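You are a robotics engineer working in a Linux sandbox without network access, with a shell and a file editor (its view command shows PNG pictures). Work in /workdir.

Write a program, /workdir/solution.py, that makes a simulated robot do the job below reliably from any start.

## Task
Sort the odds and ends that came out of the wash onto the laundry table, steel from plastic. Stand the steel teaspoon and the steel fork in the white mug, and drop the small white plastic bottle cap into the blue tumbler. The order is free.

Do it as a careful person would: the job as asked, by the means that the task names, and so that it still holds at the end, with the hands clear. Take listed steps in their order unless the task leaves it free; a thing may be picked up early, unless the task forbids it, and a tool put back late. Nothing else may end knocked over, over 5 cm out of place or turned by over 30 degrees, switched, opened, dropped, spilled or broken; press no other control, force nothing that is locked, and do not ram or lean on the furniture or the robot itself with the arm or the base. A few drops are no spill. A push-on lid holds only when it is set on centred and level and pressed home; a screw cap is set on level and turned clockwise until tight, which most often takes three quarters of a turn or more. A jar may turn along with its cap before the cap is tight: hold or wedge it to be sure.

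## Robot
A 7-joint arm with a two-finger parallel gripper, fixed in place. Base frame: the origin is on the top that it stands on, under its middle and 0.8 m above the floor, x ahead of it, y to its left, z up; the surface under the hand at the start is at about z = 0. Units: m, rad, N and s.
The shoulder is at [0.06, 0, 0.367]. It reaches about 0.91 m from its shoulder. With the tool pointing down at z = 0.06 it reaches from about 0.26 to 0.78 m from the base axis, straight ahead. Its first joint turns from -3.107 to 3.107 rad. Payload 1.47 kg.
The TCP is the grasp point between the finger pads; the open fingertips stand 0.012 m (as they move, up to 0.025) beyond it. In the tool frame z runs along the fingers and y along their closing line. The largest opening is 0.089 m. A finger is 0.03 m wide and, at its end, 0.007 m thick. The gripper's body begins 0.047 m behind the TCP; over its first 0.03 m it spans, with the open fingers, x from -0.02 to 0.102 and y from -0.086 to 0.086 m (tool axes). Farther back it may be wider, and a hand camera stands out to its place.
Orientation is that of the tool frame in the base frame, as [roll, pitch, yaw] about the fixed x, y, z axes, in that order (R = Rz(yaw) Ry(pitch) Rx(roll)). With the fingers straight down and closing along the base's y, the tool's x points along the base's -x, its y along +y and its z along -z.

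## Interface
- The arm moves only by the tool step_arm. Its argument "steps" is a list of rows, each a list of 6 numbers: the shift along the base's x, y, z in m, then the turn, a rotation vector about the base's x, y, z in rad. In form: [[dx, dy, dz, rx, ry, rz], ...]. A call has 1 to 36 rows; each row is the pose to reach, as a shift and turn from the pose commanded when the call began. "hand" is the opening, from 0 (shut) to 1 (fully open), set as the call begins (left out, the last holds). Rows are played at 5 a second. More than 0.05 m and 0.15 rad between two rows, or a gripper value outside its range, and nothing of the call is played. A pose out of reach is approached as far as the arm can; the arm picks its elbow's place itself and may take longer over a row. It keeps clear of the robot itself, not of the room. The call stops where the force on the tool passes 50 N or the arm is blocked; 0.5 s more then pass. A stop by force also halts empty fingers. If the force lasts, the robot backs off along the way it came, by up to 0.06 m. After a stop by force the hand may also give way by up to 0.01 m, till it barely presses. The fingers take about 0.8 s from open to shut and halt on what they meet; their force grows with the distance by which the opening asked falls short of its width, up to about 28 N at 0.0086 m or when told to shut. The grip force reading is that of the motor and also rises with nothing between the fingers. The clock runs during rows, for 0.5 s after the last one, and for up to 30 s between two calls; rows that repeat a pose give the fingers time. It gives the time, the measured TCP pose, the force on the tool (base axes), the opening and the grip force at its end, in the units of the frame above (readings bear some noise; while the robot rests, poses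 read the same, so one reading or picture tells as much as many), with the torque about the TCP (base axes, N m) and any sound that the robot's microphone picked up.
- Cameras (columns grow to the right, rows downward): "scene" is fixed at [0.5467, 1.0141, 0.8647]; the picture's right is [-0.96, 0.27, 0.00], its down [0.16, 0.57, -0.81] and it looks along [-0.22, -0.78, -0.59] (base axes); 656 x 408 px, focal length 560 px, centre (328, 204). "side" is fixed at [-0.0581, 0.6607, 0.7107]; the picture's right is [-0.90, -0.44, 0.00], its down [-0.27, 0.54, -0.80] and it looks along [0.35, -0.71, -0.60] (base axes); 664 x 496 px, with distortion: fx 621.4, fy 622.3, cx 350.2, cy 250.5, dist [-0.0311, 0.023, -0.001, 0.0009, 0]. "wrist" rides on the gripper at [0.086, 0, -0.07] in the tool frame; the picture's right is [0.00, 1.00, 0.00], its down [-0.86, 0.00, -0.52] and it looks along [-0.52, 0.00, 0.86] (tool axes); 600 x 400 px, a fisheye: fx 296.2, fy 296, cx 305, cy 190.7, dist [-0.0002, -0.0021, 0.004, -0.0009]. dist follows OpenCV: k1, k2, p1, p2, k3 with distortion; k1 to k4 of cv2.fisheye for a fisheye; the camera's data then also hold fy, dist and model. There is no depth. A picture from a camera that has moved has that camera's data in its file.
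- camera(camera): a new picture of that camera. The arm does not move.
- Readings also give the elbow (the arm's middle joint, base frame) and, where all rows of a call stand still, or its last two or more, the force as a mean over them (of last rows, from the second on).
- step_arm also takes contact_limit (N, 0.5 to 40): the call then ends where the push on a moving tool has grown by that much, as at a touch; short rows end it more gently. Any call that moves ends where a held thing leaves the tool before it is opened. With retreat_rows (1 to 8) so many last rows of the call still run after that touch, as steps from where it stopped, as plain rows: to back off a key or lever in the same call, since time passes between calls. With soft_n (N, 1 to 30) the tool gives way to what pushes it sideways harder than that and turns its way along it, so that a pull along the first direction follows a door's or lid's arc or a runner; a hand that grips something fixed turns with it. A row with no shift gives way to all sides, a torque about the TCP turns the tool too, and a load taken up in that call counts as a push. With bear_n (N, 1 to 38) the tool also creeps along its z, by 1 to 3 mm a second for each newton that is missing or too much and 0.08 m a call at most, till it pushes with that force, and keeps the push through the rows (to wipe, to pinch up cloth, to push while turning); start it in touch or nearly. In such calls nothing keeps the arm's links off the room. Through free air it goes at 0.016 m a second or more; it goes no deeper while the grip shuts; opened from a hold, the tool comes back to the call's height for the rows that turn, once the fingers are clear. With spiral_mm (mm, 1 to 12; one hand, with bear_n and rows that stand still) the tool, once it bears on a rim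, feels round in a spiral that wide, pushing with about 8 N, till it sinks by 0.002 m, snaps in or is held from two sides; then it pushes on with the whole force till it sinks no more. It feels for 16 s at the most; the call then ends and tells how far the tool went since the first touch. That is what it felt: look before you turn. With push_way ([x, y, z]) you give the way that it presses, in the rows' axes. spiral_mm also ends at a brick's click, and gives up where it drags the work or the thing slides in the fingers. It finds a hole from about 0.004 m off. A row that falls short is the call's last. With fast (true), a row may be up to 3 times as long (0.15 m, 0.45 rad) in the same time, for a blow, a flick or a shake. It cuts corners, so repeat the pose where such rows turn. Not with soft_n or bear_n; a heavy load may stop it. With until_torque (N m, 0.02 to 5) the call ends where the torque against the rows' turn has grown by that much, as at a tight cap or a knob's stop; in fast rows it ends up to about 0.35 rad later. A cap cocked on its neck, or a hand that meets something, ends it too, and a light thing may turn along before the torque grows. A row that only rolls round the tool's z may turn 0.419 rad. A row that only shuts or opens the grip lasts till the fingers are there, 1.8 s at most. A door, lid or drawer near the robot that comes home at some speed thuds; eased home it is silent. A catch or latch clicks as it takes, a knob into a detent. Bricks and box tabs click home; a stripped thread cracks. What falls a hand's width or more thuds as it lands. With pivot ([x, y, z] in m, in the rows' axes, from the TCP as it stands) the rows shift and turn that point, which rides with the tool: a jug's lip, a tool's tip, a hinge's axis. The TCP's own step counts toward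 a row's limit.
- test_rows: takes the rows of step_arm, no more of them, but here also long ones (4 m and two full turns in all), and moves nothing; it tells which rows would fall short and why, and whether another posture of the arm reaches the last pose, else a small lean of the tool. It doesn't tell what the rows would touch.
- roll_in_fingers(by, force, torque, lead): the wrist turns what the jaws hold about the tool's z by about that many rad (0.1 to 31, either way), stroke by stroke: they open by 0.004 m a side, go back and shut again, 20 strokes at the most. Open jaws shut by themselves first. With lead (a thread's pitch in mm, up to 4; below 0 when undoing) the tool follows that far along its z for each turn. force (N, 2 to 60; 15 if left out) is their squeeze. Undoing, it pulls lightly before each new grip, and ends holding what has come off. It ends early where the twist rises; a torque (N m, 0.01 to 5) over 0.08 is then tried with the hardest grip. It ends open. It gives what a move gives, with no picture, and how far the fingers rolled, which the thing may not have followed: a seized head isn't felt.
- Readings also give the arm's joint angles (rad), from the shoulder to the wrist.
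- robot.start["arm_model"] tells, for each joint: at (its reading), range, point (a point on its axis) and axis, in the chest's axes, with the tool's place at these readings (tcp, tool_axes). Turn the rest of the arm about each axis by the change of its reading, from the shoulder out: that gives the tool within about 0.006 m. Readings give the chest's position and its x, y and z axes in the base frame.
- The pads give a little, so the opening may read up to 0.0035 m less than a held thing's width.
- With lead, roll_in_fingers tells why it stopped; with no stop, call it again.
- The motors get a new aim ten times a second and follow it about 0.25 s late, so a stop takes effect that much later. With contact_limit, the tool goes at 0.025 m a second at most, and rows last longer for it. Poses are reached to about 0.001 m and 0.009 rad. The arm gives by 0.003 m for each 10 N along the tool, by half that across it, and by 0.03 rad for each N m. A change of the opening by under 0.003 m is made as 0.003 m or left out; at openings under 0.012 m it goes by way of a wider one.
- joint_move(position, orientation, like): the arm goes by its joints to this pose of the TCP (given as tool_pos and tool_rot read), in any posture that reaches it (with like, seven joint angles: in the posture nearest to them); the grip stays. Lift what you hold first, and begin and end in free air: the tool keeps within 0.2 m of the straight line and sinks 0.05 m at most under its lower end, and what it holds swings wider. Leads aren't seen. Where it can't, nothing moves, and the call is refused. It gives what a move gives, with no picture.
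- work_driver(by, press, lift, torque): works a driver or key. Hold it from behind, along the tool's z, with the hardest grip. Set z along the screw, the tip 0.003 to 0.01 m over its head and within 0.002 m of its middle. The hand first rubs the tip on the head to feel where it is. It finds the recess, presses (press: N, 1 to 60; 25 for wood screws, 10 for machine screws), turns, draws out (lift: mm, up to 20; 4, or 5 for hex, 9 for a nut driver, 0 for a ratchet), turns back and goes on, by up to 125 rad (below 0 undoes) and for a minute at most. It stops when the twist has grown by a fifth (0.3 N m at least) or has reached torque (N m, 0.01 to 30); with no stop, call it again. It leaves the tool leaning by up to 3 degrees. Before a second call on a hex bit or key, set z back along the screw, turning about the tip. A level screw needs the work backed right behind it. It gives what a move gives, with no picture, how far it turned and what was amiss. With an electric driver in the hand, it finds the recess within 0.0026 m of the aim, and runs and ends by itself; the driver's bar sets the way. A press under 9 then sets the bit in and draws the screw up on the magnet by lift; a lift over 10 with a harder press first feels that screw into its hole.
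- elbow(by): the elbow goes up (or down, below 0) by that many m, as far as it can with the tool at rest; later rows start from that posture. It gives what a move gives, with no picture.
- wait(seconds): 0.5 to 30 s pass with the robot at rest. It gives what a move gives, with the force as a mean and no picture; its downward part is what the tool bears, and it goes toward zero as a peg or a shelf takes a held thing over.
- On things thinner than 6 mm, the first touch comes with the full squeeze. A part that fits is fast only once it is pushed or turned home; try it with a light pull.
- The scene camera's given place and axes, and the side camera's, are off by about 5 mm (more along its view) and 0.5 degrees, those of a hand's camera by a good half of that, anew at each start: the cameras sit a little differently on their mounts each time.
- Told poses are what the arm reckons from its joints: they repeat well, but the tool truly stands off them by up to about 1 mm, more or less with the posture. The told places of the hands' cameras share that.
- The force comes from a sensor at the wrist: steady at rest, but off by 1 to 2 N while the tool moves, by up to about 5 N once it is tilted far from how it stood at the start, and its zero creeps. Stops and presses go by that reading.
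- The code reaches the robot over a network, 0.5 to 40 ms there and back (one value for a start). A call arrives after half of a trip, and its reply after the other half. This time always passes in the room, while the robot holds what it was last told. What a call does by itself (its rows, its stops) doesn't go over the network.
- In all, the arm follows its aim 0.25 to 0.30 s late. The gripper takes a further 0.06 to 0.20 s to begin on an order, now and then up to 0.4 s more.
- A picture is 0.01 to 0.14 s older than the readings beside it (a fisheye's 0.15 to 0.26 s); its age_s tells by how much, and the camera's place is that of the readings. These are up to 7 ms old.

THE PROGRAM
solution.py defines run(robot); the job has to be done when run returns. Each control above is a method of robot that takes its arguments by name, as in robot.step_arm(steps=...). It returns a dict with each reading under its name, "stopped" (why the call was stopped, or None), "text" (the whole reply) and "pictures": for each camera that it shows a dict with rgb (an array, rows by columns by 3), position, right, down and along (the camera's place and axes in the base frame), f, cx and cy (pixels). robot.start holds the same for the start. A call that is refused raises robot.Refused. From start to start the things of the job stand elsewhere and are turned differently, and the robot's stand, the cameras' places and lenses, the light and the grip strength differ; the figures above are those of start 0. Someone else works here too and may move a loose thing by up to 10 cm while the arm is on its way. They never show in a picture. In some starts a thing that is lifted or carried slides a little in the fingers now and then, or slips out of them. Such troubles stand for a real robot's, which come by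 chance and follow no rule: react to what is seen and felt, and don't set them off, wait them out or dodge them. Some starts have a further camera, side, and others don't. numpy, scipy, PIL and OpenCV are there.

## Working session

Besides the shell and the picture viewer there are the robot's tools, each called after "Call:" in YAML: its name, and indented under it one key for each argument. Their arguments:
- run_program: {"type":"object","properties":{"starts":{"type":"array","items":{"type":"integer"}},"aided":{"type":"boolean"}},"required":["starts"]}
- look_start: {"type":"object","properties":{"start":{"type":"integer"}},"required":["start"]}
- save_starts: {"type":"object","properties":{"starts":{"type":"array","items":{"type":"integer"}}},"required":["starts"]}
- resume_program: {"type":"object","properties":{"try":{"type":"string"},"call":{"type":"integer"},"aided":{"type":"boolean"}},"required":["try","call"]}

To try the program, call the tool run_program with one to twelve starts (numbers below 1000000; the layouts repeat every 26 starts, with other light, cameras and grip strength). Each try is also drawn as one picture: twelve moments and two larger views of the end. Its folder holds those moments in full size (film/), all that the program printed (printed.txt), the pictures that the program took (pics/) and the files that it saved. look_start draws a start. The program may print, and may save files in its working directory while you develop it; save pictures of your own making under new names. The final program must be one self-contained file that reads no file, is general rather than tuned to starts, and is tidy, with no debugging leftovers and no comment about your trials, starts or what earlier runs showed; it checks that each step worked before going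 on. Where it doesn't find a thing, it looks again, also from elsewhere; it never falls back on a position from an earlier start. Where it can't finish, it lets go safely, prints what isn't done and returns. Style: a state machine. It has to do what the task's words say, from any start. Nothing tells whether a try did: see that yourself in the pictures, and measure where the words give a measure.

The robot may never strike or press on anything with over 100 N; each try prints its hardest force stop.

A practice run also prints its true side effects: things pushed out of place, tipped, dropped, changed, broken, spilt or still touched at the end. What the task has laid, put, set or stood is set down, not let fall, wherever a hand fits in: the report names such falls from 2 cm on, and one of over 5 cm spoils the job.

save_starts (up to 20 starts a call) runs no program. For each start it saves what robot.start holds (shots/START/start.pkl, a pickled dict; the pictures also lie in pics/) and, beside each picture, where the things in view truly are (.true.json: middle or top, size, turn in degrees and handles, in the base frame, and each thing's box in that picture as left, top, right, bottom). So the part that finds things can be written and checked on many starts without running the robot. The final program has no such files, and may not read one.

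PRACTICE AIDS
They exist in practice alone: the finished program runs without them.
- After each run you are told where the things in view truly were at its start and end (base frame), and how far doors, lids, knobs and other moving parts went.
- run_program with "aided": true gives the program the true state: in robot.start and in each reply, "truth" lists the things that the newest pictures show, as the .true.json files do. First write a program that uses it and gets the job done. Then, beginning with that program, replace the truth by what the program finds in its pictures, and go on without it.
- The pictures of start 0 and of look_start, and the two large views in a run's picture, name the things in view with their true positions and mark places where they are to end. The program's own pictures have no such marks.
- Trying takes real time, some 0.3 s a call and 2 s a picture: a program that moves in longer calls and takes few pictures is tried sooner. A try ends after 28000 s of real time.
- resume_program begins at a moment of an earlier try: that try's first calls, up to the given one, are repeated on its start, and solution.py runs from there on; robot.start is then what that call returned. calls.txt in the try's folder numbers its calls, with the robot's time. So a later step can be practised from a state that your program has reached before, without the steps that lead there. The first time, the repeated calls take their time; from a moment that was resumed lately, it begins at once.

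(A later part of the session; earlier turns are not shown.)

```bash
cd /workdir && cat src/a_arm.py src/b_room.py src/c_things.py
```

```text
# ---------------------------------------------------------------- the arm

UP = np.array([0.0, 0.0, 1.0])


def unit(v):
    v = np.asarray(v, float)
    return v / np.linalg.norm(v, axis=-1, keepdims=True)


def heading(angle):
    """Level unit vector(s) at this angle from the base's x."""
    return np.stack([np.cos(angle), np.sin(angle), np.zeros_like(angle)], -1)


def turn(axis, angle):
    return Rotation.from_rotvec(np.asarray(axis, float) * angle).as_matrix()


def pose(position, axes):
    T = np.eye(4)
    T[:3, :3], T[:3, 3] = axes, position
    return T


def shifted(T, by):
    return pose(T[:3, 3] + by, T[:3, :3])


def apply(T, points):
    return points @ np.swapaxes(T[..., :3, :3], -1, -2) + (T[:3, 3] if T.ndim == 2 else T[..., None, :3, 3])


def tool_axes(z, y):
    return np.column_stack([np.cross(y, z), y, z])


# Balls that cover the links, as (link, x, y, z, radius) with all joints at zero; x, y, z from the shoulder.
LINK_BALLS = np.array([
    (1, 0, 0.075, 0, 0.055), (1, 0, 0.075, 0.05, 0.055), (1, 0, 0.06, 0.105, 0.055),
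    (1, 0, 0, 0.11, 0.055), (1, 0, 0, 0.17, 0.052),
    (2, 0.005, 0, 0.23, 0.052), (2, 0.052, 0.005, 0.293, 0.055),
    (3, 0.052, -0.065, 0.293, 0.052), (3, 0.02, -0.06, 0.345, 0.048), (3, -0.015, -0.04, 0.39, 0.048),
    (3, -0.025, 0, 0.42, 0.046), (3, -0.025, 0, 0.465, 0.044),
    (4, -0.025, -0.005, 0.51, 0.044), (4, -0.025, -0.04, 0.55, 0.042), (4, -0.025, -0.06, 0.595, 0.042),
    (4, -0.025, -0.06, 0.636, 0.044),
    (5, -0.025, 0.005, 0.636, 0.048), (5, -0.063, 0, 0.645, 0.048), (5, -0.101, 0, 0.64, 0.048),
    (5, -0.101, 0, 0.68, 0.044), (5, -0.101, 0, 0.72, 0.044)])

# Balls that cover the gripper's body, its camera and the block across from that, in the tool's frame.
BODY_BALLS = np.array(
    [(0, y, z, r) for y in (-0.018, 0.018) for z, r in ((-0.125, 0.038), (-0.098, 0.037))]
    + [(0, y, -0.074, 0.027) for y in (-0.032, 0, 0.032)]
    + [(-0.037, y, z, 0.022) for y in (-0.01, 0.01) for z in (-0.09, -0.115)]
    + [(0.088, y, -0.08, 0.021) for y in (-0.008, 0.008)] + [(0.055, 0, -0.105, 0.016)]
    + [(0, y, -0.15, 0.013) for y in (-0.04, 0.04)])

MAX_OPENING = 0.089


def finger_reach(opening):
    """How far the fingertips stand beyond the TCP; they swing back as the jaws open."""
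    return np.interp(opening, [0, 0.011, 0.022, 0.031, 0.044, 0.062, 0.075, 0.089],
                     [0.0244, 0.0251, 0.0254, 0.025, 0.0238, 0.0208, 0.0172, 0.012])


@lru_cache
def hand_balls(opening):
    """Balls that cover the whole gripper at this opening, in the tool's frame."""
    half, tip = opening / 2, finger_reach(opening)
    rows = []
    for side in (-1, 1):
        rows += [(x, side * (half + 0.0035), tip - 0.0035, 0.0035) for x in (-0.0115, 0, 0.0115)]
        rows += [(x, side * (half + 0.005), tip - back, 0.005) for x in (-0.01, 0.01) for back in (0.013, 0.023)]
        rows += [(x, side * (half + 0.007), tip - back, 0.008) for x in (-0.008, 0.008) for back in (0.035, 0.048)]
        rows += [(0, side * (half + 0.012), tip - 0.06, 0.016), (0, side * (half + 0.026), tip - 0.08, 0.017)]
    return np.vstack([rows, BODY_BALLS])


def lowest(T, opening, load=None):
    """The height of the lowest point of the hand and of its load, at one tool pose or many."""
    balls = hand_balls(opening) if load is None else np.vstack([hand_balls(opening), load])
    return (apply(T, balls[:, :3])[..., 2] - balls[:, 3]).min(-1)


class Arm:
    """Forward and inverse kinematics for many postures at once."""

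    def __init__(self, start):
        model, chest = start["arm_model"], np.array(start["chest position"])
        points, axes = np.array(model["point"]) + chest, unit(model["axis"])
        tool = pose(np.array(model["tcp"]) + chest,
                    Rotation.from_matrix(np.array(model["tool_axes"]).T).as_matrix())
        for i, angle in enumerate(model["at"]):
            R = turn(axes[i], -angle)
            back = pose(points[i] - R @ points[i], R)
            points[i + 1:], axes[i + 1:], tool = apply(back, points[i + 1:]), axes[i + 1:] @ R.T, back @ tool
        self.points, self.axes, self.tool, self.shoulder = points, axes, tool, points[0]
        self.low, self.high = (np.array(model["range"]) + [JOINT_MARGIN, -JOINT_MARGIN]).T
        self.cross = np.array([np.cross(np.eye(3), a) for a in axes])

    def frames(self, q):
        """The motion of each link from the zero posture: (postures, 7, 4, 4)."""
        q = np.atleast_2d(q)[..., None, None]
        R = np.eye(3) + np.sin(q) * self.cross + (1 - np.cos(q)) * (self.cross @ self.cross)
        F = np.zeros((len(q), 7, 4, 4))
        F[..., :3, :3], F[..., 3, 3] = R, 1
        F[..., :3, 3] = self.points - np.einsum("nkij,kj->nki", R, self.points)
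        for i in range(1, 7):
            F[:, i] = F[:, i - 1] @ F[:, i]
        return F

    def tool_pose(self, q):
        return self.frames(q)[:, 6] @ self.tool

    def link_balls(self, F):
        links = F[:, LINK_BALLS[:, 0].astype(int)]
        return np.einsum("nkij,kj->nki", links[..., :3, :3], LINK_BALLS[:, 1:4] + self.shoulder) + links[..., :3, 3]

    def solve(self, goals, q, steps=40):
        """Joint angles for the tool poses goals, by least change from q. Returns them and which ones fit."""
        q = np.clip(np.array(q, float), self.low, self.high)
        for step in range(steps + 1):
            F = self.frames(q)
            T = F[:, 6] @ self.tool
            spin = Rotation.from_matrix(goals[:, :3, :3] @ np.swapaxes(T[:, :3, :3], 1, 2)).as_rotvec()
            error = np.hstack([goals[:, :3, 3] - T[:, :3, 3], 0.2 * spin])
            size = np.linalg.norm(error, axis=1)
            if step == steps or size.max() < 1e-5:
                return q, size < 3e-4
            axes = np.einsum("nkij,kj->nki", F[..., :3, :3], self.axes)
            points = np.einsum("nkij,kj->nki", F[..., :3, :3], self.points) + F[..., :3, 3]
            J = np.concatenate([np.cross(axes, T[:, None, :3, 3] - points), 0.2 * axes], 2)
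            damping = (1e-6 + 0.05 * size ** 2)[:, None, None] * np.eye(6)
            change = (J @ np.linalg.solve(np.swapaxes(J, 1, 2) @ J + damping, error[..., None]))[..., 0]
            change *= np.minimum(1, 0.4 / (np.abs(change).max(1, keepdims=True) + 1e-9))
            q = np.clip(q + change, self.low, self.high)
# ---------------------------------------------------------------- the room, and ways through it

def box_gap(P, low, high):
    """Signed distance of points from an axis-parallel box."""
    d = np.maximum(np.asarray(low) - P, P - np.asarray(high))
    return np.linalg.norm(np.maximum(d, 0), axis=-1) + np.minimum(d.max(-1), 0)


def post_gap(P, xy, radius, top, bore=None):
    """Signed distance of points from an upright cylinder on the table, or with a bore from a tube."""
    r = np.hypot(P[..., 0] - xy[0], P[..., 1] - xy[1])
    out, over = r - radius if bore is None else np.maximum(r - radius, bore - r), P[..., 2] - top
    return np.hypot(np.maximum(out, 0), np.maximum(over, 0)) + np.minimum(np.maximum(out, over), 0)


def rod_gap(P, a, b, radius):
    along = np.clip((P - a) @ (b - a) / ((b - a) @ (b - a)), 0, 1)
    return np.linalg.norm(P - a - along[..., None] * (b - a), axis=-1) - radius


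def stand_gap(P):
    """Distance from the robot's own stand: plate, foot, column and camera pole."""
    return np.minimum.reduce([
        box_gap(P, *PLATE), post_gap(P, (0, 0), 0.1, 0.1), post_gap(P, (0.06, 0), 0.064, 0.115),
        post_gap(P, (0.06, 0), 0.052, 0.42), post_gap(P, (-0.1, 0.17), 0.035, 0.9),
        np.linalg.norm(P - (-0.06, 0.17, 0.74), axis=-1) - 0.1])


class Room:
    """What is known of the table and of the things on it. Table axes: u along the wall, v toward it."""

    def __init__(self, wall_angle, wall_distance):
        self.set_wall(wall_angle, wall_distance)
        self.tray = None
        self.things = {}
        self.standing = {}        # the utensils in the mug, with the way in which each leans

    def set_wall(self, angle, distance):
        self.angle, self.wall = angle, distance
        self.axes = np.array([heading(angle + np.pi / 2), heading(angle), UP])

    def to_base(self, u, v, z=0.0):
        return np.stack(np.broadcast_arrays(u, v, z), -1) @ self.axes

    def on_table(self, P, margin=0.0):
        """Whether points lie over the open table top, by this margin."""
        Q = P @ self.axes.T
        ok = ((Q[..., 1] < self.wall - margin) & (Q[..., 1] > self.wall - TABLE_DEPTH + margin)
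              & (Q[..., 0] > TABLE_SPAN[0]) & (Q[..., 0] < TABLE_SPAN[1]))
        if self.tray is not None:
            ok &= box_gap(Q * (1, 1, 0), *self.tray) > margin
        return ok

    def furniture_gap(self, P):
        Q = P @ self.axes.T
        gaps = [self.wall - Q[..., 1], box_gap(Q, (-2, self.wall - 0.025, 0.325), (2, 2, 0.36)),
                box_gap(Q, (TABLE_SPAN[1], -0.3, -1), (2, 2, 0.2))]
        return np.minimum.reduce(gaps if self.tray is None else gaps + [box_gap(Q, *self.tray)])

    def things_gap(self, P, skip=()):
        """Distance from the loose things. One that is to be entered is named in skip with "in " before it."""
        gap = np.full(P.shape[:-1], 1.0)
        for name, thing in self.things.items():
            if name not in skip:
                gap = np.minimum(gap, thing.gap(P, hollow="in " + name in skip))
        if self.standing and "mug" in self.things and "in mug" not in skip:
            radius, top = (0.1, 0.16) if "fork" in self.standing else (0.06, 0.12)
            gap = np.minimum(gap, post_gap(P, self.things["mug"].at, radius, top))
        return gap

    def gap(self, P, skip=()):
        return np.minimum.reduce([self.furniture_gap(P), stand_gap(P), self.things_gap(P, skip)])


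class Planner:
    """Finds postures and joint paths that keep clear of the room and of the robot itself."""

    def __init__(self, arm, room):
        self.arm, self.room, self.random = arm, room, np.random.default_rng(0)

    def hand_gap(self, T, opening, load=None, skip=(), berth=0.0):
        """Room to spare round the hand at the tool poses T. load: the balls of what it holds, given this berth."""
        balls = hand_balls(opening)
        P, radius, body = apply(T, balls[:, :3]), balls[:, 3], balls[:, 3] > 0.01
        gap = np.minimum.reduce([
            self.room.furniture_gap(P) - np.where(body, 0.010, 0.004), stand_gap(P) - STAND_MARGIN,
            self.room.things_gap(P, skip) - np.where(body, 0.008, 0.003), P[..., 2] - np.where(body, 0.006, -0.03)])
        gap = (gap - radius).min(-1)
        if load is not None:
            gap = np.minimum(gap, (self.room.gap(apply(T, load[:, :3]), skip) - load[:, 3] - berth).min(-1))
        return gap

    def link_gap(self, F, opening):
        """Room to spare round the arm's links, and between them and the hand."""
        P, radius, link = self.arm.link_balls(F), LINK_BALLS[:, 4], LINK_BALLS[:, 0]
        room = np.minimum.reduce([self.room.furniture_gap(P), self.room.things_gap(P), P[..., 2]])
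        room -= np.where(link >= 5, 0.015, 0.035)
        room[:, link >= 2] = np.minimum(room[:, link >= 2], stand_gap(P[:, link >= 2]) - STAND_MARGIN)
        hand = hand_balls(opening)
        hand = hand[hand[:, 3] > 0.0075]
        far = np.concatenate([P[:, link >= 4], apply(F[:, 6] @ self.arm.tool, hand[:, :3])], 1)
        far_radius = np.r_[radius[link >= 4], hand[:, 3]]
        near = link <= 2
        between = np.linalg.norm(far[:, :, None] - P[:, None, near], axis=-1) - far_radius[:, None] - radius[near]
        wrist = (link == 3) | (link == 4)
        folded = (np.linalg.norm(far[:, -len(hand):, None] - P[:, None, wrist], axis=-1)
                  - hand[:, 3, None] - radius[wrist])
        return np.minimum.reduce([(room - radius).min(1), between.min((1, 2)) - 0.005, folded.min((1, 2)) - 0.005])

    def travel_gaps(self, q, opening, load):
        """Each kind of room to spare that a posture on the way must have: (postures, kinds)."""
        F = self.arm.frames(q)
        T = F[:, 6] @ self.arm.tool
        gaps = [self.link_gap(F, opening), self.hand_gap(T, opening, load, berth=0.012),
                lowest(T, opening, load) - TRAVEL_HEIGHT,
                (self.arm.link_balls(F)[..., 2] - LINK_BALLS[:, 4]).min(1) - TRAVEL_HEIGHT]
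        if load is not None:
            Q = apply(T, load[:, :3]).mean(1) @ self.room.axes.T
            gaps += [CARRY_CEILING - Q[:, 2], Q[:, 1] - self.room.wall + TABLE_DEPTH - 0.05]
        return np.stack(gaps, 1)

    def seeds(self, goals):
        """A random posture with the elbow up, turned toward each goal."""
        n, wrist = len(goals), goals[:, :3, 3] - 0.25 * goals[:, :3, 2] - self.arm.shoulder
        spread = self.random.uniform(-1, 1, (n, 7))
        q = np.array([0, 0.2, 0, 2.3, 0, 0.7, 0]) + spread * (0.7, 0.6, 0.9, 0.5, 2.8, 1.0, 0)
        q[:, 4] *= self.random.choice([0.3, 1.0], n)
        q[:, 0] += np.arctan2(wrist[:, 1], wrist[:, 0]) - 0.7 * q[:, 2]
        R = np.swapaxes(self.arm.tool_pose(q)[:, :3, :3], 1, 2) @ goals[:, :3, :3]
        q[:, 6] = np.arctan2(R[:, 1, 0] - R[:, 0, 1], R[:, 0, 0] + R[:, 1, 1])
        return q

    def options(self, lines, costs, near, opening, load=None, skip=(), tries=16, batch=60):
        """Ways to run one of these lines, each a row of tool poses from free air to the work; cheap ones first.

        Yields the index of the line and the postures along it."""
        if not len(lines):
            return
        lines = np.asarray(lines)
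        spare = self.hand_gap(lines, opening, load, skip).min(1)
        costs = np.asarray(costs, float) + 60 * np.maximum(0, 0.012 - spare)
        clear = [i for i in np.argsort(costs) if spare[i] > 0]
        for first in range(0, min(len(clear), 8 * batch), batch):
            index = np.repeat(clear[first:first + batch], tries)
            seeds = self.seeds(lines[index, -1])
            seeds[::tries] = near
            path, ok, spare = self.follow(lines[index], seeds, opening)
            index, path, spare = index[ok], path[ok], spare[ok]
            slack = np.minimum(path - self.arm.low, self.arm.high - path).min((1, 2), initial=1)
            cost = (costs[index] + 25 * np.maximum(0, 0.03 - spare) + 2 * np.maximum(0, 0.25 - slack)
                    + 0.12 * np.linalg.norm(path[:, 0] - near, axis=1) + 0.4 * np.abs(path[:, 0] - path[:, -1]).max(1)
                    + 0.15 * np.abs(path[:, -1, 2]) + 0.08 * np.abs(path[:, -1, 4]))
            order = np.argsort(cost)
            for i in order[np.sort(np.unique(index[order], return_index=True)[1])]:
                yield index[i], path[i]

    def follow(self, lines, seeds, opening):
        """The postures along each line, solved from its end backward; which lines work; their links' spare room."""
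        path = np.repeat(seeds[:, None], lines.shape[1] + 1, 1)
        ok, spare = np.ones(len(lines), bool), np.ones(len(lines))
        for step in reversed(range(lines.shape[1])):
            if ok.any():
                last = step == lines.shape[1] - 1
                q, fits = self.arm.solve(lines[ok, step], path[ok, step + 1], 40 if last else 8)
                path[ok, step] = q
                spare[ok] = np.minimum(spare[ok], self.link_gap(self.arm.frames(q), opening))
                ok[ok] = fits & (spare[ok] > 0) & (last | (np.abs(q - path[ok, step + 1]).max(1) < 0.45))
        return path[:, :-1], ok, spare

    def route(self, a, b, opening, load=None, rounds=60):
        """Postures that lead from a to b, over the loose things, or None. Two trees grow toward each other."""
        ends = np.array([a, b])
        tight = self.travel_gaps(ends, opening, load)

        def advance(start, goal):
            """The share of each straight joint path that is free."""
            count = (np.abs(goal - start).max(1) / 0.04).astype(int) + 1
            which = np.repeat(np.arange(len(count)), count)
            share = np.concatenate([np.arange(1, n + 1) / n for n in count])
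            q = start[which] + share[:, None] * (goal - start)[which]
            # An end that lies in a tight place may be left, with more room step by step.
            need = (tight + 0.03 * np.linalg.norm(q[:, None] - ends, axis=-1, keepdims=True)).min(1)
            blocked = (self.travel_gaps(q, opening, load) < np.minimum(0, need) - 0.002).any(1)
            free = np.ones(len(count))
            np.minimum.at(free, which[blocked], share[blocked] - 1 / count[which[blocked]])
            return free

        def nearest(tree, q):
            return np.linalg.norm((q[:, None] - [branch[-1] for branch in tree]) * JOINT_WEIGHT, axis=-1).argmin(1)

        def shorten(path):
            """The cheapest chain of free straight pieces through points of the path."""
            q = np.vstack([np.linspace(p, n, 3, endpoint=False) for p, n in zip(path, path[1:])] + [path[-1]])
            i, j = np.triu_indices(len(q), 1)
            length = np.zeros((len(q), len(q)))
            length[i, j] = ((np.linalg.norm((q[i] - q[j]) * JOINT_WEIGHT, axis=1) + 0.3)
                            * ((j == i + 1) | (advance(q[i], q[j]) == 1)))
            before, chain = dijkstra(length, indices=0, return_predecessors=True)[1], [len(q) - 1]
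            while before[chain[0]] > 0:
                chain.insert(0, before[chain[0]])
            return q[chain]

        if advance(ends[:1], ends[1:])[0] == 1:
            return ends[1:]
        trees = [[[a]], [[b]]]
        for attempt in range(rounds):
            own, other = trees[attempt % 2], trees[1 - attempt % 2]
            aim = a + self.random.uniform(0, 1, (16, 1)) * (b - a)
            aim += self.random.normal(0, 0.3 + 0.02 * attempt, (16, 7))
            roots = [own[i] for i in nearest(own, aim)]
            start = np.array([root[-1] for root in roots])
            aim = np.clip(start + unit(aim - start) * 0.8, self.arm.low, self.arm.high)
            new = [root + [p + 0.8 * share * (n - p)]
                   for root, p, n, share in zip(roots, start, aim, advance(start, aim)) if share > 0.15]
            if not new:
                continue
            own += new
            tips = np.array([branch[-1] for branch in new])
            partners = [other[i] for i in nearest(other, tips)]
            shares = advance(tips, np.array([branch[-1] for branch in partners]))
            paths = [np.array(mine + theirs[::-1]) for mine, theirs, share in zip(new, partners, shares) if share == 1]
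            if paths:
                path = min(paths, key=lambda p: np.linalg.norm(np.diff(p, axis=0) * JOINT_WEIGHT, axis=1).sum())
                return shorten(path[::-1] if attempt % 2 else path)
        return None
# ---------------------------------------------------------------- the things

@dataclass(frozen=True)
class Round:
    """A mug, tumbler or cap. at: its middle over the table; lying: None, or the way from its foot to its mouth."""
    colour: str
    foot: float
    rim: float
    height: float
    at: tuple = (0.0, 0.0)
    lying: float = None
    ears: tuple = ()          # the ways in which a handle may stand out
    score: float = 0.0
    error: float = 0.0        # how far off its place may be

    def axis_ends(self, at, lying):
        at = np.concatenate([at, np.zeros_like(at[..., :1])], -1)
        if lying is None:
            return at, at + self.height * UP
        half = heading(lying) * self.height / 2
        return at - half + self.foot * UP, at + half + self.rim * UP

    def rings(self, at, lying, count=24):
        """Points round the foot and the rim, for many places at once."""
        foot, mouth = self.axis_ends(at, lying)
        first = heading(np.zeros(len(at)) if lying is None else lying + np.pi / 2)
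        second = np.cross(unit(mouth - foot), first)
        angle = np.linspace(0, 2 * np.pi, count, endpoint=False)[:, None]
        ring = first[:, None] * np.cos(angle) + second[:, None] * np.sin(angle)
        return np.concatenate([foot[:, None] + self.foot * ring, mouth[:, None] + self.rim * ring], 1)

    def points(self):
        return self.rings(np.array([self.at]), None if self.lying is None else np.array([self.lying]))[0]

    @property
    def middle(self):
        return self.points().mean(0)

    def gap(self, P, hollow=False):
        if self.lying is not None:
            return rod_gap(P, *self.axis_ends(np.array(self.at), self.lying), self.rim)
        gap = post_gap(P, self.at, self.rim, self.height, self.rim - 0.004 if hollow else None)
        if len(self.ears):
            ears = self.at + 0.057 * heading(np.array(self.ears))[:, :2]
            gap = np.minimum(gap, post_gap(P[..., None, :], ears.T, 0.014, self.height - 0.008).min(-1))
        return gap


@dataclass(frozen=True)
class Utensil:
    """A flat fork or spoon. at: its middle; yaw: the way from its handle to its head."""
    length: float
    handle: tuple             # its length, its width at the end and at the neck
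    tines: bool
    at: tuple = (0.0, 0.0)
    yaw: float = 0.0
    score: float = 0.0
    error: float = 0.0

    def width(self, from_end):
        return np.interp(from_end, [0, self.handle[0]], self.handle[1:])

    def covers(self, along, across):
        """Whether the points, given from its middle, lie on it."""
        s, across = along + self.length / 2, np.abs(across)
        head = (s - self.handle[0]) / (self.length - self.handle[0])
        if self.tines:
            on_head = (head >= 0) & (head <= 1) & (across < 0.012) & ((head < 0.39) | ((across - 0.002) % 0.007 < 0.003))
        else:
            on_head = np.hypot(2 * head - 1, across / 0.0125) < 1
        return on_head | ((s > 0) & (head < 0.05) & (across < self.width(s) / 2))

    def spot(self, from_end):
        """The point on its middle line this far from the handle's end."""
        return np.r_[self.at, 0.002] + np.multiply.outer(np.asarray(from_end) - self.length / 2, heading(self.yaw))

    def turned(self, angle, from_end):
        """The same utensil, turned about this spot."""
        at = self.spot(from_end) + (self.length / 2 - from_end) * heading(self.yaw + angle)
        return replace(self, at=tuple(at[:2]), yaw=self.yaw + angle)

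    def points(self):
        side = heading(self.yaw + np.pi / 2) * 0.012
        line = self.spot(np.linspace(0, self.length, 6))
        return np.vstack([line - side, line + side])

    @property
    def middle(self):
        return self.spot(self.length / 2)

    def gap(self, P, hollow=False):
        sunk = -0.006 * UP
        return np.minimum(rod_gap(P, self.spot(0.005) + sunk, self.spot(self.handle[0]) + sunk, 0.009),
                          rod_gap(P, self.spot(self.handle[0] + 0.008) + sunk, self.spot(self.length - 0.008) + sunk, 0.014))


def merged(old, new):
    """What is known of a thing after a new look at it."""
    if old is None or np.linalg.norm(new.middle - old.middle) > old.error + new.error:
        return new
    best = new if new.error < 1.3 * old.error else old
    if isinstance(best, Round):
        return replace(best, ears=tuple(way for way in new.ears if way in old.ears) or new.ears)
    return best


SHAPES = {
    "tumbler": Round("blue", 0.027, 0.0375, 0.105),
    "mug": Round("white", 0.039, 0.041, 0.085),
    "cap": Round("white", 0.017, 0.017, 0.016),
    "fork": Utensil(0.185, (0.1285, 0.017, 0.006), True),
    "teaspoon": Utensil(0.13, (0.09, 0.012, 0.0045), False),
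}
```

```bash
cd /workdir && cat src/d_vision.py
```

```text
# ---------------------------------------------------------------- seeing

def ramp(x, zero, one):
    return np.clip((x - zero) / (one - zero), 0, 1).astype(np.float32)


def sample(image, uv):
    """The image's values at pixel positions of any shape; zero outside of it."""
    flat = uv.reshape(-1, 2).astype(np.float32)
    rows = np.resize(flat, (len(flat) // 1024 + 1, 1024, 2))
    values = cv2.remap(image, rows[..., 0], rows[..., 1], cv2.INTER_LINEAR)
    return values.reshape(-1, *image.shape[2:])[:len(flat)].reshape(uv.shape[:-1] + image.shape[2:])


def tints(rgb):
    """Log colour ratios (red to green, blue to green) and log brightness."""
    log = np.log(np.asarray(rgb, np.float32) + 6)
    return np.stack([log[..., 0] - log[..., 1], log[..., 2] - log[..., 1]], -1), log.mean(-1)


class View:
    """One picture, with its lens, its colour classes and the parts of it that the robot hides."""

    def __init__(self, picture, robot_balls):
        self.rgb = np.ascontiguousarray(picture["rgb"][..., :3], np.uint8)
        self.position = np.array(picture["position"], float)
        self.axes = np.array([picture["right"], picture["down"], picture["along"]], float)
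        self.focal = np.array([picture["f"], picture.get("fy", picture["f"])])
        self.centre = np.array([picture["cx"], picture["cy"]])
        self.dist = np.array(picture.get("dist", np.zeros(5)), float)
        self.fisheye = picture.get("model") == "fisheye"
        self.open = self.unhidden(robot_balls)
        self.smooth = cv2.GaussianBlur(self.rgb.astype(np.float32), (0, 0), 0.7)
        hue, strength, value = np.moveaxis(cv2.cvtColor(self.smooth / 255, cv2.COLOR_RGB2HSV), -1, 0)
        lit = value > 0.08
        self.maps = {name: (mask & lit).astype(np.float32) for name, mask in {
            "wood": (hue > 22) & (hue < 55) & (strength > 0.28),
            "green": (hue > 100) & (hue < 200) & (strength > 0.12),
            "pink": (hue > 315) & (hue < 352) & (strength > 0.45)}.items()}

    def project(self, P):
        x, y, z = np.moveaxis((P - self.position) @ self.axes.T, -1, 0)
        k = self.dist
        if self.fisheye:
            r = np.hypot(x, y) + 1e-12
            angle = np.arctan2(r, z)
            scale = angle * np.polyval([*k[3::-1], 1], np.minimum(angle, 1.4) ** 2) / r
            a, b = x * scale, y * scale
        else:
            a, b = x / np.maximum(z, 1e-3), y / np.maximum(z, 1e-3)
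            r2 = a * a + b * b
            scale = np.polyval([k[4], k[1], k[0], 1], np.minimum(r2, 1))
            a, b = (a * scale + 2 * k[2] * a * b + k[3] * (r2 + 2 * a * a),
                    b * scale + 2 * k[3] * a * b + k[2] * (r2 + 2 * b * b))
        return np.stack([a, b], -1) * self.focal + self.centre

    def unhidden(self, balls, step=4):
        """1 where the picture shows neither the robot nor the lens's dark corners."""
        height, width = self.rgb.shape[:2]
        columns, rows = np.meshgrid(np.arange(step / 2, width, step), np.arange(step / 2, height, step))
        flat = (np.stack([columns, rows], -1) - self.centre) / self.focal
        r = np.linalg.norm(flat, axis=-1, keepdims=True) + 1e-9
        angle = r if self.fisheye else np.arctan(r)
        rays = np.concatenate([flat / r * np.sin(angle), np.cos(angle)], -1) @ self.axes
        balls = np.vstack([balls, [(0.06, 0, z, 0.062 if z < 0.13 else 0.054) for z in np.arange(0.11, 0.4, 0.03)],
                           [(-0.1, 0.17, z, 0.038) for z in np.arange(0.11, 0.8, 0.03)]])
        to = balls[:, :3] - self.position
        distance = np.linalg.norm(to, axis=1)
        seen = distance > balls[:, 3] + 0.01
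        spread = np.arcsin(balls[seen, 3] / distance[seen]) + 0.012
        hidden = (rays @ unit(to[seen]).T > np.cos(spread)).any(-1) | (angle[..., 0] > 1.05)
        crossings = (np.array(PLATE)[:, None, None] - self.position) / np.where(rays == 0, 1e-9, rays)
        enter, leave = crossings.min(0).max(-1), crossings.max(0).min(-1)
        hidden |= (enter < leave + 0.004) & (leave > 0)
        return cv2.resize((~hidden).astype(np.float32), (width, height), interpolation=cv2.INTER_NEAREST)

    def balance(self, room):
        """Adds the colour classes that depend on the light; the table's wood is the grey card."""
        u, v = np.meshgrid(np.arange(-0.2, 0.7, 0.01), room.wall - np.arange(0.01, TABLE_DEPTH, 0.01))
        uv = self.project(room.to_base(u, v))
        wood = sample(self.smooth, uv)[sample(self.maps["wood"] * self.open, uv) > 0.9]
        wood_tint, wood_light = (np.median(x, 0) for x in tints(wood if len(wood) > 30 else [(150, 120, 70)]))
        tint, light = tints(self.smooth)
        red, blue = np.moveaxis(tint - (wood_tint - WOOD_TINT), -1, 0)
        # Glossy sides mirror the table, so both classes reach some way toward the wood's colour.
        warm = np.clip((red * WOOD_TINT[0] + blue * WOOD_TINT[1]) / (WOOD_TINT @ WOOD_TINT), 0, 0.3)
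        self.maps["white"] = (ramp(np.hypot(red - warm * WOOD_TINT[0], blue - warm * WOOD_TINT[1]), 0.28, 0.12)
                              * ramp(light - wood_light, -1.1, -0.7))
        self.maps["deep blue"] = ramp(np.minimum(blue, (blue - red) / 1.6), 0.2, 0.4)
        beside = cv2.dilate(self.maps["deep blue"], cv2.getStructuringElement(cv2.MORPH_ELLIPSE, (41, 41)))
        self.maps["blue"] = (0.25 * self.maps["deep blue"]
                             + 0.75 * beside * ramp(blue, -0.3, 0.05) * ramp(blue - red, -0.5, -0.1))
        return self

    def without(self, things, grow=2):
        """The open part of the picture, less what these things cover."""
        covered = np.zeros(self.open.shape, np.uint8)
        for thing in things:
            hull = cv2.convexHull(np.clip(self.project(thing.points()), -2000, 2000).round().astype(np.int32))
            cv2.fillConvexPoly(covered, hull, 1)
        return self.open * (1 - cv2.dilate(covered, np.ones((2 * grow + 1,) * 2, np.uint8)))

    def share_seen(self, thing, others=()):
        return sample(self.without(others), self.project(thing.points())).mean()

    def error_at(self, point):
        """How far off a place that is read from this view may be."""
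        return 0.011 * np.sum((point - self.position) ** 2) / self.position[2]


def find_wall(views, near=None):
    """Angle and distance of the line where the wood meets the green wall, and how much of it was seen."""
    def best(angles, distances, gap):
        angle, distance, u = np.meshgrid(angles, distances, np.arange(-0.1, 0.9, 0.01), indexing="ij")
        line = heading(angle) * distance[..., None] + heading(angle + np.pi / 2) * u[..., None]
        votes = sum((1 if view.fisheye else 0.3)
                    * (sample(view.maps["wood"], view.project(line - gap * heading(angle)))
                       * sample(view.maps["green"], view.project(line + gap * heading(angle)))).sum(-1)
                    for view in views)
        i, j = np.unravel_index(cv2.GaussianBlur(votes, (3, 3), 0).argmax(), votes.shape)
        return angles[i], distances[j], votes[i, j]

    angle, distance = near or best(np.radians(np.arange(-180, 180, 2.0)), np.arange(0.25, 0.7, 0.01), 0.02)[:2]
    return best(angle + np.radians(np.arange(-3, 3.1, 0.25)), distance + np.arange(-0.03, 0.031, 0.002), 0.005)


def find_patch(views, room, colour, height):
    """The box, in table axes, round the largest patch of this colour on the table, or None."""
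    u, v = np.meshgrid(np.arange(-0.6, 0.9, 0.004), room.wall - np.arange(0, TABLE_DEPTH, 0.004))
    votes = looks = 1e-3
    for view in views:
        uv, weight = view.project(room.to_base(u, v, height)), 3 if view.fisheye else 1
        votes = votes + weight * sample(view.maps[colour] * view.open, uv)
        looks = looks + weight * sample(view.open, uv)
    mask = cv2.morphologyEx(((votes > 0.4 * looks) & (looks > 0.5)).astype(np.uint8), cv2.MORPH_CLOSE, np.ones((5, 5)))
    count, labels, stats, _ = cv2.connectedComponentsWithStats(cv2.morphologyEx(mask, cv2.MORPH_OPEN, np.ones((3, 3))))
    if count < 2 or stats[1:, cv2.CC_STAT_AREA].max() < 250:
        return None
    patch = labels == 1 + stats[1:, cv2.CC_STAT_AREA].argmax()
    (u0, u1), (v0, v1) = (np.percentile(x[patch], (0.3, 99.7)) for x in (u, v))
    return (u0 - 0.003, v0 - 0.003, -1), (u1 + 0.003, v1 + 0.003, height + 0.004)


def climb(score, start, steps):
    """Improves the parameters start on ever finer grids; score rates many sets of them at once."""
    best = np.array(start, float)
    grid = np.stack(np.meshgrid(*[np.arange(-2, 3)] * len(best)), -1).reshape(-1, len(best))
    grid = grid[np.argsort(np.abs(grid).sum(1), kind="stable")]
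    for step in steps:
        trials = best + grid * step
        scores = score(trials, step[0])
        best = trials[scores.argmax()]
    return best, float(scores.max())


def outline_score(view, shape, at, lying, blur, mask):
    """How well the shape's colour fills its outline and stops there, from 0 to 1, for many places at once."""
    uv = view.project(shape.rings(at, lying))
    corner = np.take_along_axis(uv, (uv @ heading(np.linspace(0, 2 * np.pi, 24, endpoint=False))[:, :2].T)
                                .argmax(1)[..., None], 1)
    edge = np.roll(corner, -1, 1) - corner
    length = np.linalg.norm(edge, axis=-1)
    outward = (edge[..., ::-1] * (1, -1) / (length[..., None] + 1e-9))[:, :, None]
    rim = corner[:, :, None] + np.array([1 / 6, 1 / 2, 5 / 6])[:, None] * edge[:, :, None]
    middle = uv.mean(1)[:, None, None]
    pixels = view.focal[0] / np.linalg.norm(np.c_[at, np.zeros(len(at))] - view.position, axis=1)
    band = np.maximum(1.2, (blur + 0.0012) * pixels)[:, None, None, None]
    layers = np.dstack([view.maps[shape.colour], mask, view.maps.get("deep " + shape.colour, view.maps[shape.colour])])
    inside, outside, core = (sample(layers, p) for p in (rim + (0.7 - band) * outward, rim + (0.7 + band) * outward,
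                                                         (rim + middle) / 2))
    weight = length[..., None] * inside[..., 1] * outside[..., 1]
    total = np.maximum(weight.sum((1, 2)), 0.7 * 3 * length.sum(1))
    contrast = (weight * (inside[..., 0] - outside[..., 0])).sum((1, 2)) / total
    filled = (weight * core[..., 2]).sum((1, 2)) / (weight.sum((1, 2)) + 1e-6)
    return contrast * (0.4 + 0.6 * filled)


def search_places(room, near, radius, step):
    u, v = np.meshgrid(np.arange(*TABLE_SPAN, step), room.wall - np.arange(0.01, TABLE_DEPTH, step))
    P = room.to_base(u, v).reshape(-1, 3)
    keep = room.on_table(P) & (np.hypot(P[:, 0], P[:, 1]) > 0.11)
    if near is not None:
        keep &= np.linalg.norm(P[:, :2] - near, axis=1) < radius
    return P[keep, :2]


def find_round(view, room, shape, others=(), near=None, radius=0.15, may_lie=False):
    """The best fit of a mug, tumbler or cap in this view, or None."""
    step = shape.rim / 4
    mask = view.without(others)
    places = search_places(room, near, radius, step)
    found = []
    for lying in (False, True)[:1 + may_lie]:
        middles = np.c_[places, np.full(len(places), shape.rim if lying else shape.height / 2)]
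        probes = middles[:, None] + 0.5 * shape.foot * heading(np.arange(6) * np.pi / 3)
        trials = places[sample(view.maps[shape.colour] * mask, view.project(probes)).mean(1) > 0.45]
        if lying:
            trials = np.array([(*p, yaw) for p in trials[::2] for yaw in np.arange(12) * np.pi / 6])
        if not len(trials):
            continue

        def score(x, blur):
            return outline_score(view, shape, x[:, :2], x[:, 2] if lying else None, blur, mask)

        scores = np.concatenate([score(trials[i:i + 2000], step) for i in range(0, len(trials), 2000)])
        for _ in range(4 if lying else 3):
            start = trials[scores.argmax()]
            x, value = climb(score, start, np.outer((0.5, 0.2, 0.07, 0.03), (step, step, 0.3)[:len(start)]))
            found.append(replace(shape, at=tuple(x[:2]), lying=x[2] if lying else None, score=value))
            scores[np.linalg.norm((trials - start) * (1, 1, 0.03)[:len(start)], axis=1) < shape.rim] = -1
    return max(found, key=lambda thing: thing.score, default=None)


def find_ears(views, mug):
    """The ways in which the mug's handle may stand out: all that no view shows to be bare."""
    ways = np.linspace(0, 2 * np.pi, 24, endpoint=False)
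    out, z, aside = (x.ravel() for x in np.meshgrid((0.058, 0.064), np.linspace(0.03, 0.068, 6), (-0.1, 0, 0.1)))
    P = np.r_[mug.at, 0] + heading(ways[:, None] + aside) * out[:, None] + z[:, None] * UP
    bare = np.zeros(len(ways), bool)
    for view in views:
        uv = view.project(P)
        seen = sample(view.without([mug]), uv) > 0.9
        white = (sample(view.maps["white"], uv) * seen).sum(1) / np.maximum(seen.sum(1), 1)
        bare |= (seen.mean(1) > 0.6) & (white < 0.08)
    return tuple(ways[~bare])


class FlatMap:
    """The table from above as one view shows it, marked where something narrow differs from what lies round it."""

    def __init__(self, view, room, others, low, high, cell):
        self.room, self.low, self.cell = room, np.array(low), cell
        u, v = np.meshgrid(np.arange(low[0], high[0], cell), np.arange(low[1], high[1], cell))
        P = room.to_base(u, v, 0.002)
        uv = view.project(P)
        self.valid = ((sample(view.without(others), uv) > 0.9) & room.on_table(P)).astype(np.float32)
        rgb = sample(view.smooth, uv)
        if self.valid.any():
            nearest = distance_transform_edt(self.valid == 0, return_distances=False, return_indices=True)
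            wide = cv2.blur(rgb * self.valid[..., None], (41, 41)) / (cv2.blur(self.valid, (41, 41))[..., None] + 1e-6)
            rgb = np.where(self.valid[..., None] > 0, rgb, wide[tuple(nearest)])
        ground = cv2.medianBlur(np.clip(rgb, 0, 255).astype(np.uint8), int(0.025 / cell) * 2 + 1)
        (tint, light), (ground_tint, ground_light) = tints(rgb), tints(ground)
        self.odd = self.valid * ramp(np.hypot(np.linalg.norm(tint - ground_tint, axis=-1),
                                              0.4 * np.maximum(np.abs(light - ground_light) - 0.25, 0)), 0.05, 0.33)

    def read(self, P):
        return sample(np.dstack([self.odd, self.valid]), ((P @ self.room.axes.T)[..., :2] - self.low) / self.cell)


def stencil(shape, cell):
    """Points on and round a utensil, from its middle, and how far each is covered by it."""
    along, across = np.meshgrid(np.arange(-shape.length / 2 - 0.012, shape.length / 2 + 0.012, 0.0005),
                                np.arange(-0.022, 0.0221, 0.0005))
    on = shape.covers(along, across)
    near = distance_transform_edt(~on) * 0.0005 < 0.009
    soft = cv2.GaussianBlur(on.astype(np.float32), (0, 0), 0.7 * cell / 0.0005)
    pick = (slice(None, None, round(cell / 0.0005)),) * 2
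    return tuple(x[pick][near[pick]] for x in (along, across, soft))


def stencil_score(flat, shape, points, trials):
    """How well the marks on the map match the utensil at each of these (x, y, yaw), from 0 to 1."""
    along, across, cover = points
    P = (np.c_[trials[:, :2], np.zeros(len(trials))][:, None] + heading(trials[:, 2])[:, None] * along[:, None]
         + heading(trials[:, 2] + np.pi / 2)[:, None] * across[:, None])
    odd, valid = np.moveaxis(flat.read(P), -1, 0)
    count = valid.sum(1, keepdims=True) + 1e-6
    a = valid * (odd - (valid * odd).sum(1, keepdims=True) / count)
    b = valid * (cover - (valid * cover).sum(1, keepdims=True) / count)
    match = (a * b).sum(1) / np.sqrt(((a * a).sum(1) + 0.004 * count[:, 0]) * (b * b).sum(1) + 1e-9)
    return match * np.sqrt(np.minimum(1, (valid * cover).sum(1) / cover.sum() / 0.85))


def find_utensil(view, room, shape, others=(), near=None, radius=0.15):
    """The best fit of a fork or spoon that lies flat on the table in this view, or None."""
    places = search_places(room, near, radius, 0.005)
    if not len(places):
        return None
    Q = places @ room.axes[:2, :2].T
    flat = FlatMap(view, room, others, Q.min(0) - 0.11, Q.max(0) + 0.11, 0.002)
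    along, across, cover = stencil(shape, 0.002)
    weight = (cover - cover.mean()) / ((cover - cover.mean()) ** 2).sum()
    cells = tuple(((Q - flat.low) / flat.cell).round().astype(int).T[::-1])
    size = int(shape.length / 2 / flat.cell) + 10
    trials, scores = [], []
    for yaw in np.radians(np.arange(0, 360, 5)):
        offset = (np.outer(along, heading(yaw)) + np.outer(across, heading(yaw + np.pi / 2))) @ room.axes[:2].T
        kernel = np.zeros((2 * size + 1,) * 2, np.float32)
        np.add.at(kernel, tuple((offset / flat.cell + size).round().astype(int).T[::-1]), weight)
        response = cv2.dilate(cv2.filter2D(flat.odd, -1, kernel, borderType=cv2.BORDER_CONSTANT), np.ones((3, 3)))[cells]
        top = np.argsort(-response)[:40]
        trials += [(*p, yaw) for p in places[top]]
        scores += list(response[top])
    trials, scores, found = np.array(trials), np.array(scores), []
    for _ in range(6):
        start = trials[scores.argmax()]
        found.append(climb(lambda x, _: stencil_score(flat, shape, (along, across, cover), x), start,
                           np.outer((1, 0.5), (0.002, 0.002, 0.03))))
        scores[(np.linalg.norm(trials[:, :2] - start[:2], axis=1) < 0.03) & (np.cos(trials[:, 2] - start[2]) > 0.8)] = -1
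    x = max(found, key=lambda f: f[1])[0]
    return fit_utensil(view, room, replace(shape, at=tuple(x[:2]), yaw=x[2]), others)


def fit_utensil(view, room, guess, others=()):
    """Refines the place of a utensil."""
    middle = (guess.middle @ room.axes.T)[:2]
    flat = FlatMap(view, room, others, middle - 0.14, middle + 0.14, 0.001)
    pixel = np.linalg.norm(guess.middle - view.position) / view.focal[0]
    points = stencil(guess, 0.001 if pixel < 0.0012 else 0.0015)
    x, score = climb(lambda x, _: stencil_score(flat, guess, points, x), (*guess.at, guess.yaw),
                     np.outer((1, 0.5, 0.2), (0.0015, 0.0015, 0.015)))
    return replace(guess, at=tuple(x[:2]), yaw=x[2], score=score)


def find(view, room, name, others, near=None, radius=0.15):
    """The thing of this name where the view clearly shows it, or None."""
    shape = SHAPES[name]
    if isinstance(shape, Utensil):
        fit, needed = find_utensil(view, room, shape, others, near, radius), 0.74
    else:
        fit, needed = find_round(view, room, shape, others, near, radius, may_lie=name == "tumbler"), 0.42
    if fit is None or fit.score < needed:
        return None
    fit = replace(fit, error=view.error_at(fit.middle) / view.share_seen(fit, others).clip(0.3, 1))
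    return replace(fit, ears=find_ears([view], fit)) if name == "mug" else fit
```

```bash
cd /workdir && cat src/e_plans.py; ls shots | tr '\n' ' '
```

```text
# ---------------------------------------------------------------- ways to look, take and put
# A line is a row of tool poses that leads from free air to the work.

WRIST_CAMERA = np.array([0.086, 0.0, -0.07])     # its place in the tool's frame
WRIST_AIM = np.array([-0.37, 0.0, 0.93])         # a line of sight that passes well clear of the fingers
ACROSS = np.array([0.0, 1.0, 0.0])               # the jaws' closing line in the tool's frame
FINGER_HALF_WIDTH = 0.015
HOVER = 0.015                                    # the last stretch of a line is upright and this long


@dataclass
class Hold:
    """A thing in the hand: how it lies once the jaws have shut on it, the line that leads there, and its width."""
    thing: object
    line: list
    width: float

    def in_tool(self, points):
        return apply(np.linalg.inv(self.line[-1]), points)

    @property
    def spine(self):
        """The thing's upper and lower end, as it is to stand, in the tool's frame; the jaws have centred it."""
        if isinstance(self.thing, Utensil):
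            ends = self.thing.spot([0, self.thing.length])
        else:
            ends = np.array(self.thing.axis_ends(np.array(self.thing.at), self.thing.lying)[::-1])
        return self.in_tool(ends) * (1, 0, 1)

    @property
    def balls(self):
        top, bottom = self.spine
        if isinstance(self.thing, Utensil):
            line = np.linspace(top, bottom + 0.004 * unit(top - bottom), 12)
            head = np.vstack([line[-3:] + y * ACROSS for y in (-0.008, 0.008)])
            return np.c_[np.vstack([line, head]), np.full(18, 0.004)]
        rings = self.in_tool(self.thing.points())
        rings[:, 1] -= rings[:, 1].mean()
        return np.c_[rings[::2], np.full(len(rings) // 2, 0.001)]

    def pose_for(self, bottom_at, way, lean=0.0):
        """The tool's pose that has the thing's lower end at this place and leans it along way, off the wrist."""
        top, bottom = self.spine
        up, ahead = unit(top - bottom), heading(way)
        side = np.cross(UP, ahead) * np.sign(np.cross(up, UP)[1])
        R = tool_axes(UP * np.cos(lean) + ahead * np.sin(lean), side) @ tool_axes(up, ACROSS).T
        return pose(bottom_at - R @ bottom, R)

    def set_down_at(self, T):
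        """The thing as it lies, or stands, when the tool lets go of it at this pose."""
        top, bottom = apply(T, self.spine)
        moved = replace(self.thing, at=tuple((top + bottom)[:2] / 2), error=0.01)
        if isinstance(moved, Utensil):
            return replace(moved, yaw=np.arctan2(*(bottom - top)[1::-1]))
        return replace(moved, lying=None)


def approach(T, opening, way=UP, load=None):
    """The line that comes down along way from the travel height to the pose T."""
    rise = max(0.02, TRAVEL_HEIGHT + 0.004 - HOVER - lowest(T, opening, load))
    return [shifted(T, HOVER * UP + way / way[2] * rise * share) for share in (1, 0.7, 0.4, 0.2, 0)] + [T]


def pinch_pose(point, way, pitch, flip, opening):
    """The fingertips round this point on the table, pointing along way by pitch. flip: the camera is behind."""
    ahead = heading(way)
    R = tool_axes(ahead * np.sin(pitch) - UP * np.cos(pitch), heading(way + np.pi / 2) * (1 if flip else -1))
    corner = -FINGER_HALF_WIDTH * np.sign(R[2, 0]) if abs(pitch) > 0.05 else 0.0
    return pose(np.array([point[0], point[1], 0.0]) - R @ (corner, 0, finger_reach(opening)), R)


def holds_at(T, thing, width, opening, cost, room, name):
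    """The holds, with their costs, that come to the pose T by a way along which the thing can also be lifted."""
    ways = [UP] if T[2, 2] < -0.98 else [UP, -T[:3, 2]]
    if stand_gap(thing.points() + 0.08 * UP).min() < 0.012:
        ways.append(UP + unit(T[:3, 3] * (1, 1, 0)))
    for extra, way in enumerate(ways):
        line = approach(T, opening, way)
        swept = thing.points() + np.array([p[:3, 3] - T[:3, 3] for p in line])[:, None]
        gaps = room.gap(swept, (name,)).min(1)
        if gaps.min() >= min(gaps[-1], 0.006) - 0.001:
            yield Hold(thing, line, width), cost + 0.1 * extra


def utensil_holds(room, name, spots, skews, pitches):
    """Pinches across a utensil. With a skew the jaws turn it on the table as they shut."""
    utensil = room.things[name]
    before = room.gap(utensil.points(), (name,)).min()
    for from_end, skew in product(spots, np.radians(skews)):
        turned = utensil.turned(skew, from_end)
        halfway = utensil.turned(skew / 2, from_end)
        if room.gap(np.vstack([turned.points(), halfway.points()]), (name,)).min() < min(before, 0.004):
            continue
        for degrees, flip in product(pitches, (False, True)):
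            T = pinch_pose(utensil.spot(from_end), turned.yaw, np.radians(degrees), flip, PINCH_OPENING)
            if degrees == 0:
                T = shifted(T, 0.006 * heading(turned.yaw))
            cost = 12 * abs(from_end - spots[0]) + 2.5 * abs(skew) + np.interp(degrees, (-50, 0, 50), (2.5, 0, 0.8))
            yield from holds_at(T, turned, utensil.width(from_end), PINCH_OPENING, cost, room, name)


def handle_holds(room, name):
    """Holds near the handle's end, from which the utensil can be stood in the mug."""
    spots = np.r_[0.012, np.arange(0.006, room.things[name].length - 0.095, 0.011)]
    return utensil_holds(room, name, spots, (0,), (-10, 0, 10, 20, 30, 40))


def shifting_holds(room, name):
    """Holds anywhere on the handle, good for laying the utensil where there is more room."""
    spots = np.arange(room.things[name].handle[0] - 0.02, 0.005, -0.016)
    return utensil_holds(room, name, spots, (0, 15, -15, 30, -30, 45, -45), (-45, -30, -15, 0, 15, 30, 45))


def cap_holds(room, name):
    cap = room.things[name]
    for way, degrees in product(np.radians(np.arange(0, 360, 15)), (0, 12, 24, 36, 48, -12, -24)):
        pitch = np.radians(degrees)
        T = pinch_pose(cap.at, way, pitch, False, 2 * cap.rim)
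        T = shifted(T, 0.003 * UP + heading(way) * np.clip(-0.04 * pitch, -0.009, 0.009))
        yield from holds_at(T, cap, 2 * cap.rim, CAP_OPENING, 0.012 * abs(degrees), room, name)


def lying_holds(room, name):
    """Holds across a lying tumbler, near its mouth, with the fingers pointing toward its foot."""
    tumbler = room.things[name]
    foot, mouth = tumbler.axis_ends(np.array(tumbler.at), tumbler.lying)
    for degrees, flip, from_mouth in product((0, 15, 30, 45), (False, True), (0.032, 0.045)):
        R = pinch_pose((0, 0), tumbler.lying + np.pi, np.radians(degrees), flip, MAX_OPENING)[:3, :3]
        T = pose(mouth + unit(foot - mouth) * from_mouth - R @ (0, 0, 0.005), R)
        if np.linalg.norm(T[:3, 3] - 0.047 * R[:, 2] - (mouth + tumbler.rim * UP)) > 0.012:
            width = 2 * np.interp(from_mouth - FINGER_HALF_WIDTH, (0, tumbler.height), (tumbler.rim, tumbler.foot))
            yield from holds_at(T, tumbler, width, MAX_OPENING, 0.015 * (45 - degrees), room, name)


def into_mug(hold, room):
    """Lines, with their costs, that lower the held utensil into the mug, leaning as it will rest there."""
    mug, load = room.things["mug"], hold.balls
    for way, degrees in product(np.radians(np.arange(0, 360, 15)), (28, 20, 10)):
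        lean = np.radians(degrees)
        foot = np.r_[mug.at, MUG_FLOOR] - heading(way) * min(0.02, 0.04 * np.tan(lean))
        T = hold.pose_for(foot, way, lean)
        mouth = np.r_[mug.at, mug.height] - foot
        above = approach(shifted(T, mouth), hold.width, UP, load)[0]
        crossing = sum(0.5 * (1 - np.cos(way - other)) for other in room.standing.values())
        yield [above] + [shifted(T, mouth * share) for share in (1, 0.6, 0.2, 0)], 0.02 * (28 - degrees) + crossing


def over_tumbler(hold, room):
    """Lines that bring the held cap down to the tumbler's mouth."""
    tumbler, middle, load = room.things["tumbler"], hold.spine.mean(0), hold.balls
    for way, degrees in product(np.radians(np.arange(0, 360, 20)), (0, 15, 30, 45, -15)):
        R = pinch_pose((0, 0), way, np.radians(degrees), False, hold.width)[:3, :3]
        T = pose(np.r_[tumbler.at, 0] - R @ middle, R)
        T = shifted(T, UP * (tumbler.height + 0.005 - lowest(T, CAP_OPENING, load)))
        yield approach(T, hold.width, UP, load)[::5], 0.012 * abs(degrees)


def upright_on_table(hold, room):
    """Lines that set the held tumbler on its foot, close to where it lay."""
    load = hold.balls
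    for shift in [np.zeros(3), *(0.025 * heading(np.arange(6) * np.pi / 3))]:
        foot = np.r_[hold.thing.at, 0] + shift
        if room.on_table(foot, hold.thing.rim):
            for way in np.radians(np.arange(0, 360, 20)):
                yield approach(hold.pose_for(foot, way), hold.width, UP, load), 20 * np.linalg.norm(shift)


def onto_free_place(hold, room, bare):
    """Lines that lay the held utensil where its handle has room round it. bare tells where the table is bare."""
    old, load, places = hold.thing, hold.balls, []
    for end, yaw in product(search_places(room, old.at, 0.25, 0.03), old.yaw + np.radians(np.arange(-90, 91, 30))):
        new = replace(old, at=tuple(end + heading(yaw)[:2] * old.length / 2), yaw=yaw)
        points, end = new.points(), new.spot(0.01)
        if room.on_table(points, 0.03).all() and room.gap(np.vstack([points, points + 0.08 * UP])).min() > 0.02:
            space = room.gap(end + np.outer((0.08, 0.12, 0.33), UP)).min()
            cost = (30 * max(0, 0.13 - space) + 20 * max(0, 0.26 - np.linalg.norm(end[:2] - (0.06, 0)))
                    + 3 * np.linalg.norm(new.middle - old.middle) + 0.2 * abs(yaw - old.yaw))
            places.append((cost, new))
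    for cost, new in sorted(places, key=lambda place: place[0])[:300]:
        if bare(new.points()):
            R = turn(UP, new.yaw - old.yaw)
            T = pose(new.middle - R @ old.middle, R) @ hold.line[-1]
            yield approach(T, hold.width, UP, load), cost


def viewpoints(room, target, distance, slants, ways, load=None, skip=()):
    """Tool poses, as lines of one, from which the hand's camera has the target in plain sight."""
    for slant, way in product(np.radians(slants), ways):
        sight = -UP * np.cos(slant) - heading(way) * np.sin(slant)
        ray = target - np.outer(np.arange(0.04, distance, 0.02), sight)
        if (slant == 0 and way != ways[0]) or room.gap(ray, ("in mug", *skip)).min() < 0.005:
            continue
        for roll, aside in product(np.radians(np.arange(0, 360, 30)), (0,) if load is None else (-0.4, 0.4)):
            aim = unit(WRIST_AIM + aside * ACROSS)
            R = (tool_axes(sight, unit(np.cross(sight, heading(roll))))
                 @ tool_axes(aim, unit(np.cross(aim, (1, 0, 0)))).T)
            T = pose(target - distance * sight - R @ WRIST_CAMERA, R)
            if lowest(T, PINCH_OPENING, load) > TRAVEL_HEIGHT:
                yield [T], 0.7 * slant + 0.4 * (1 + R[2, 2])
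0 1 10 1000 1001 1002 1003 1004 1005 1006 1007 1008 1009 1010 107 11 12 13 14 15 16 17 18 19 2 20 21 22 23 24 25 26 27 28 29 3 30 31 32 33 34 35 37 38 39 4 40 41 42 43 44 45 46 47 48 49 5 50 51 55 6 7 8 81 9 
```

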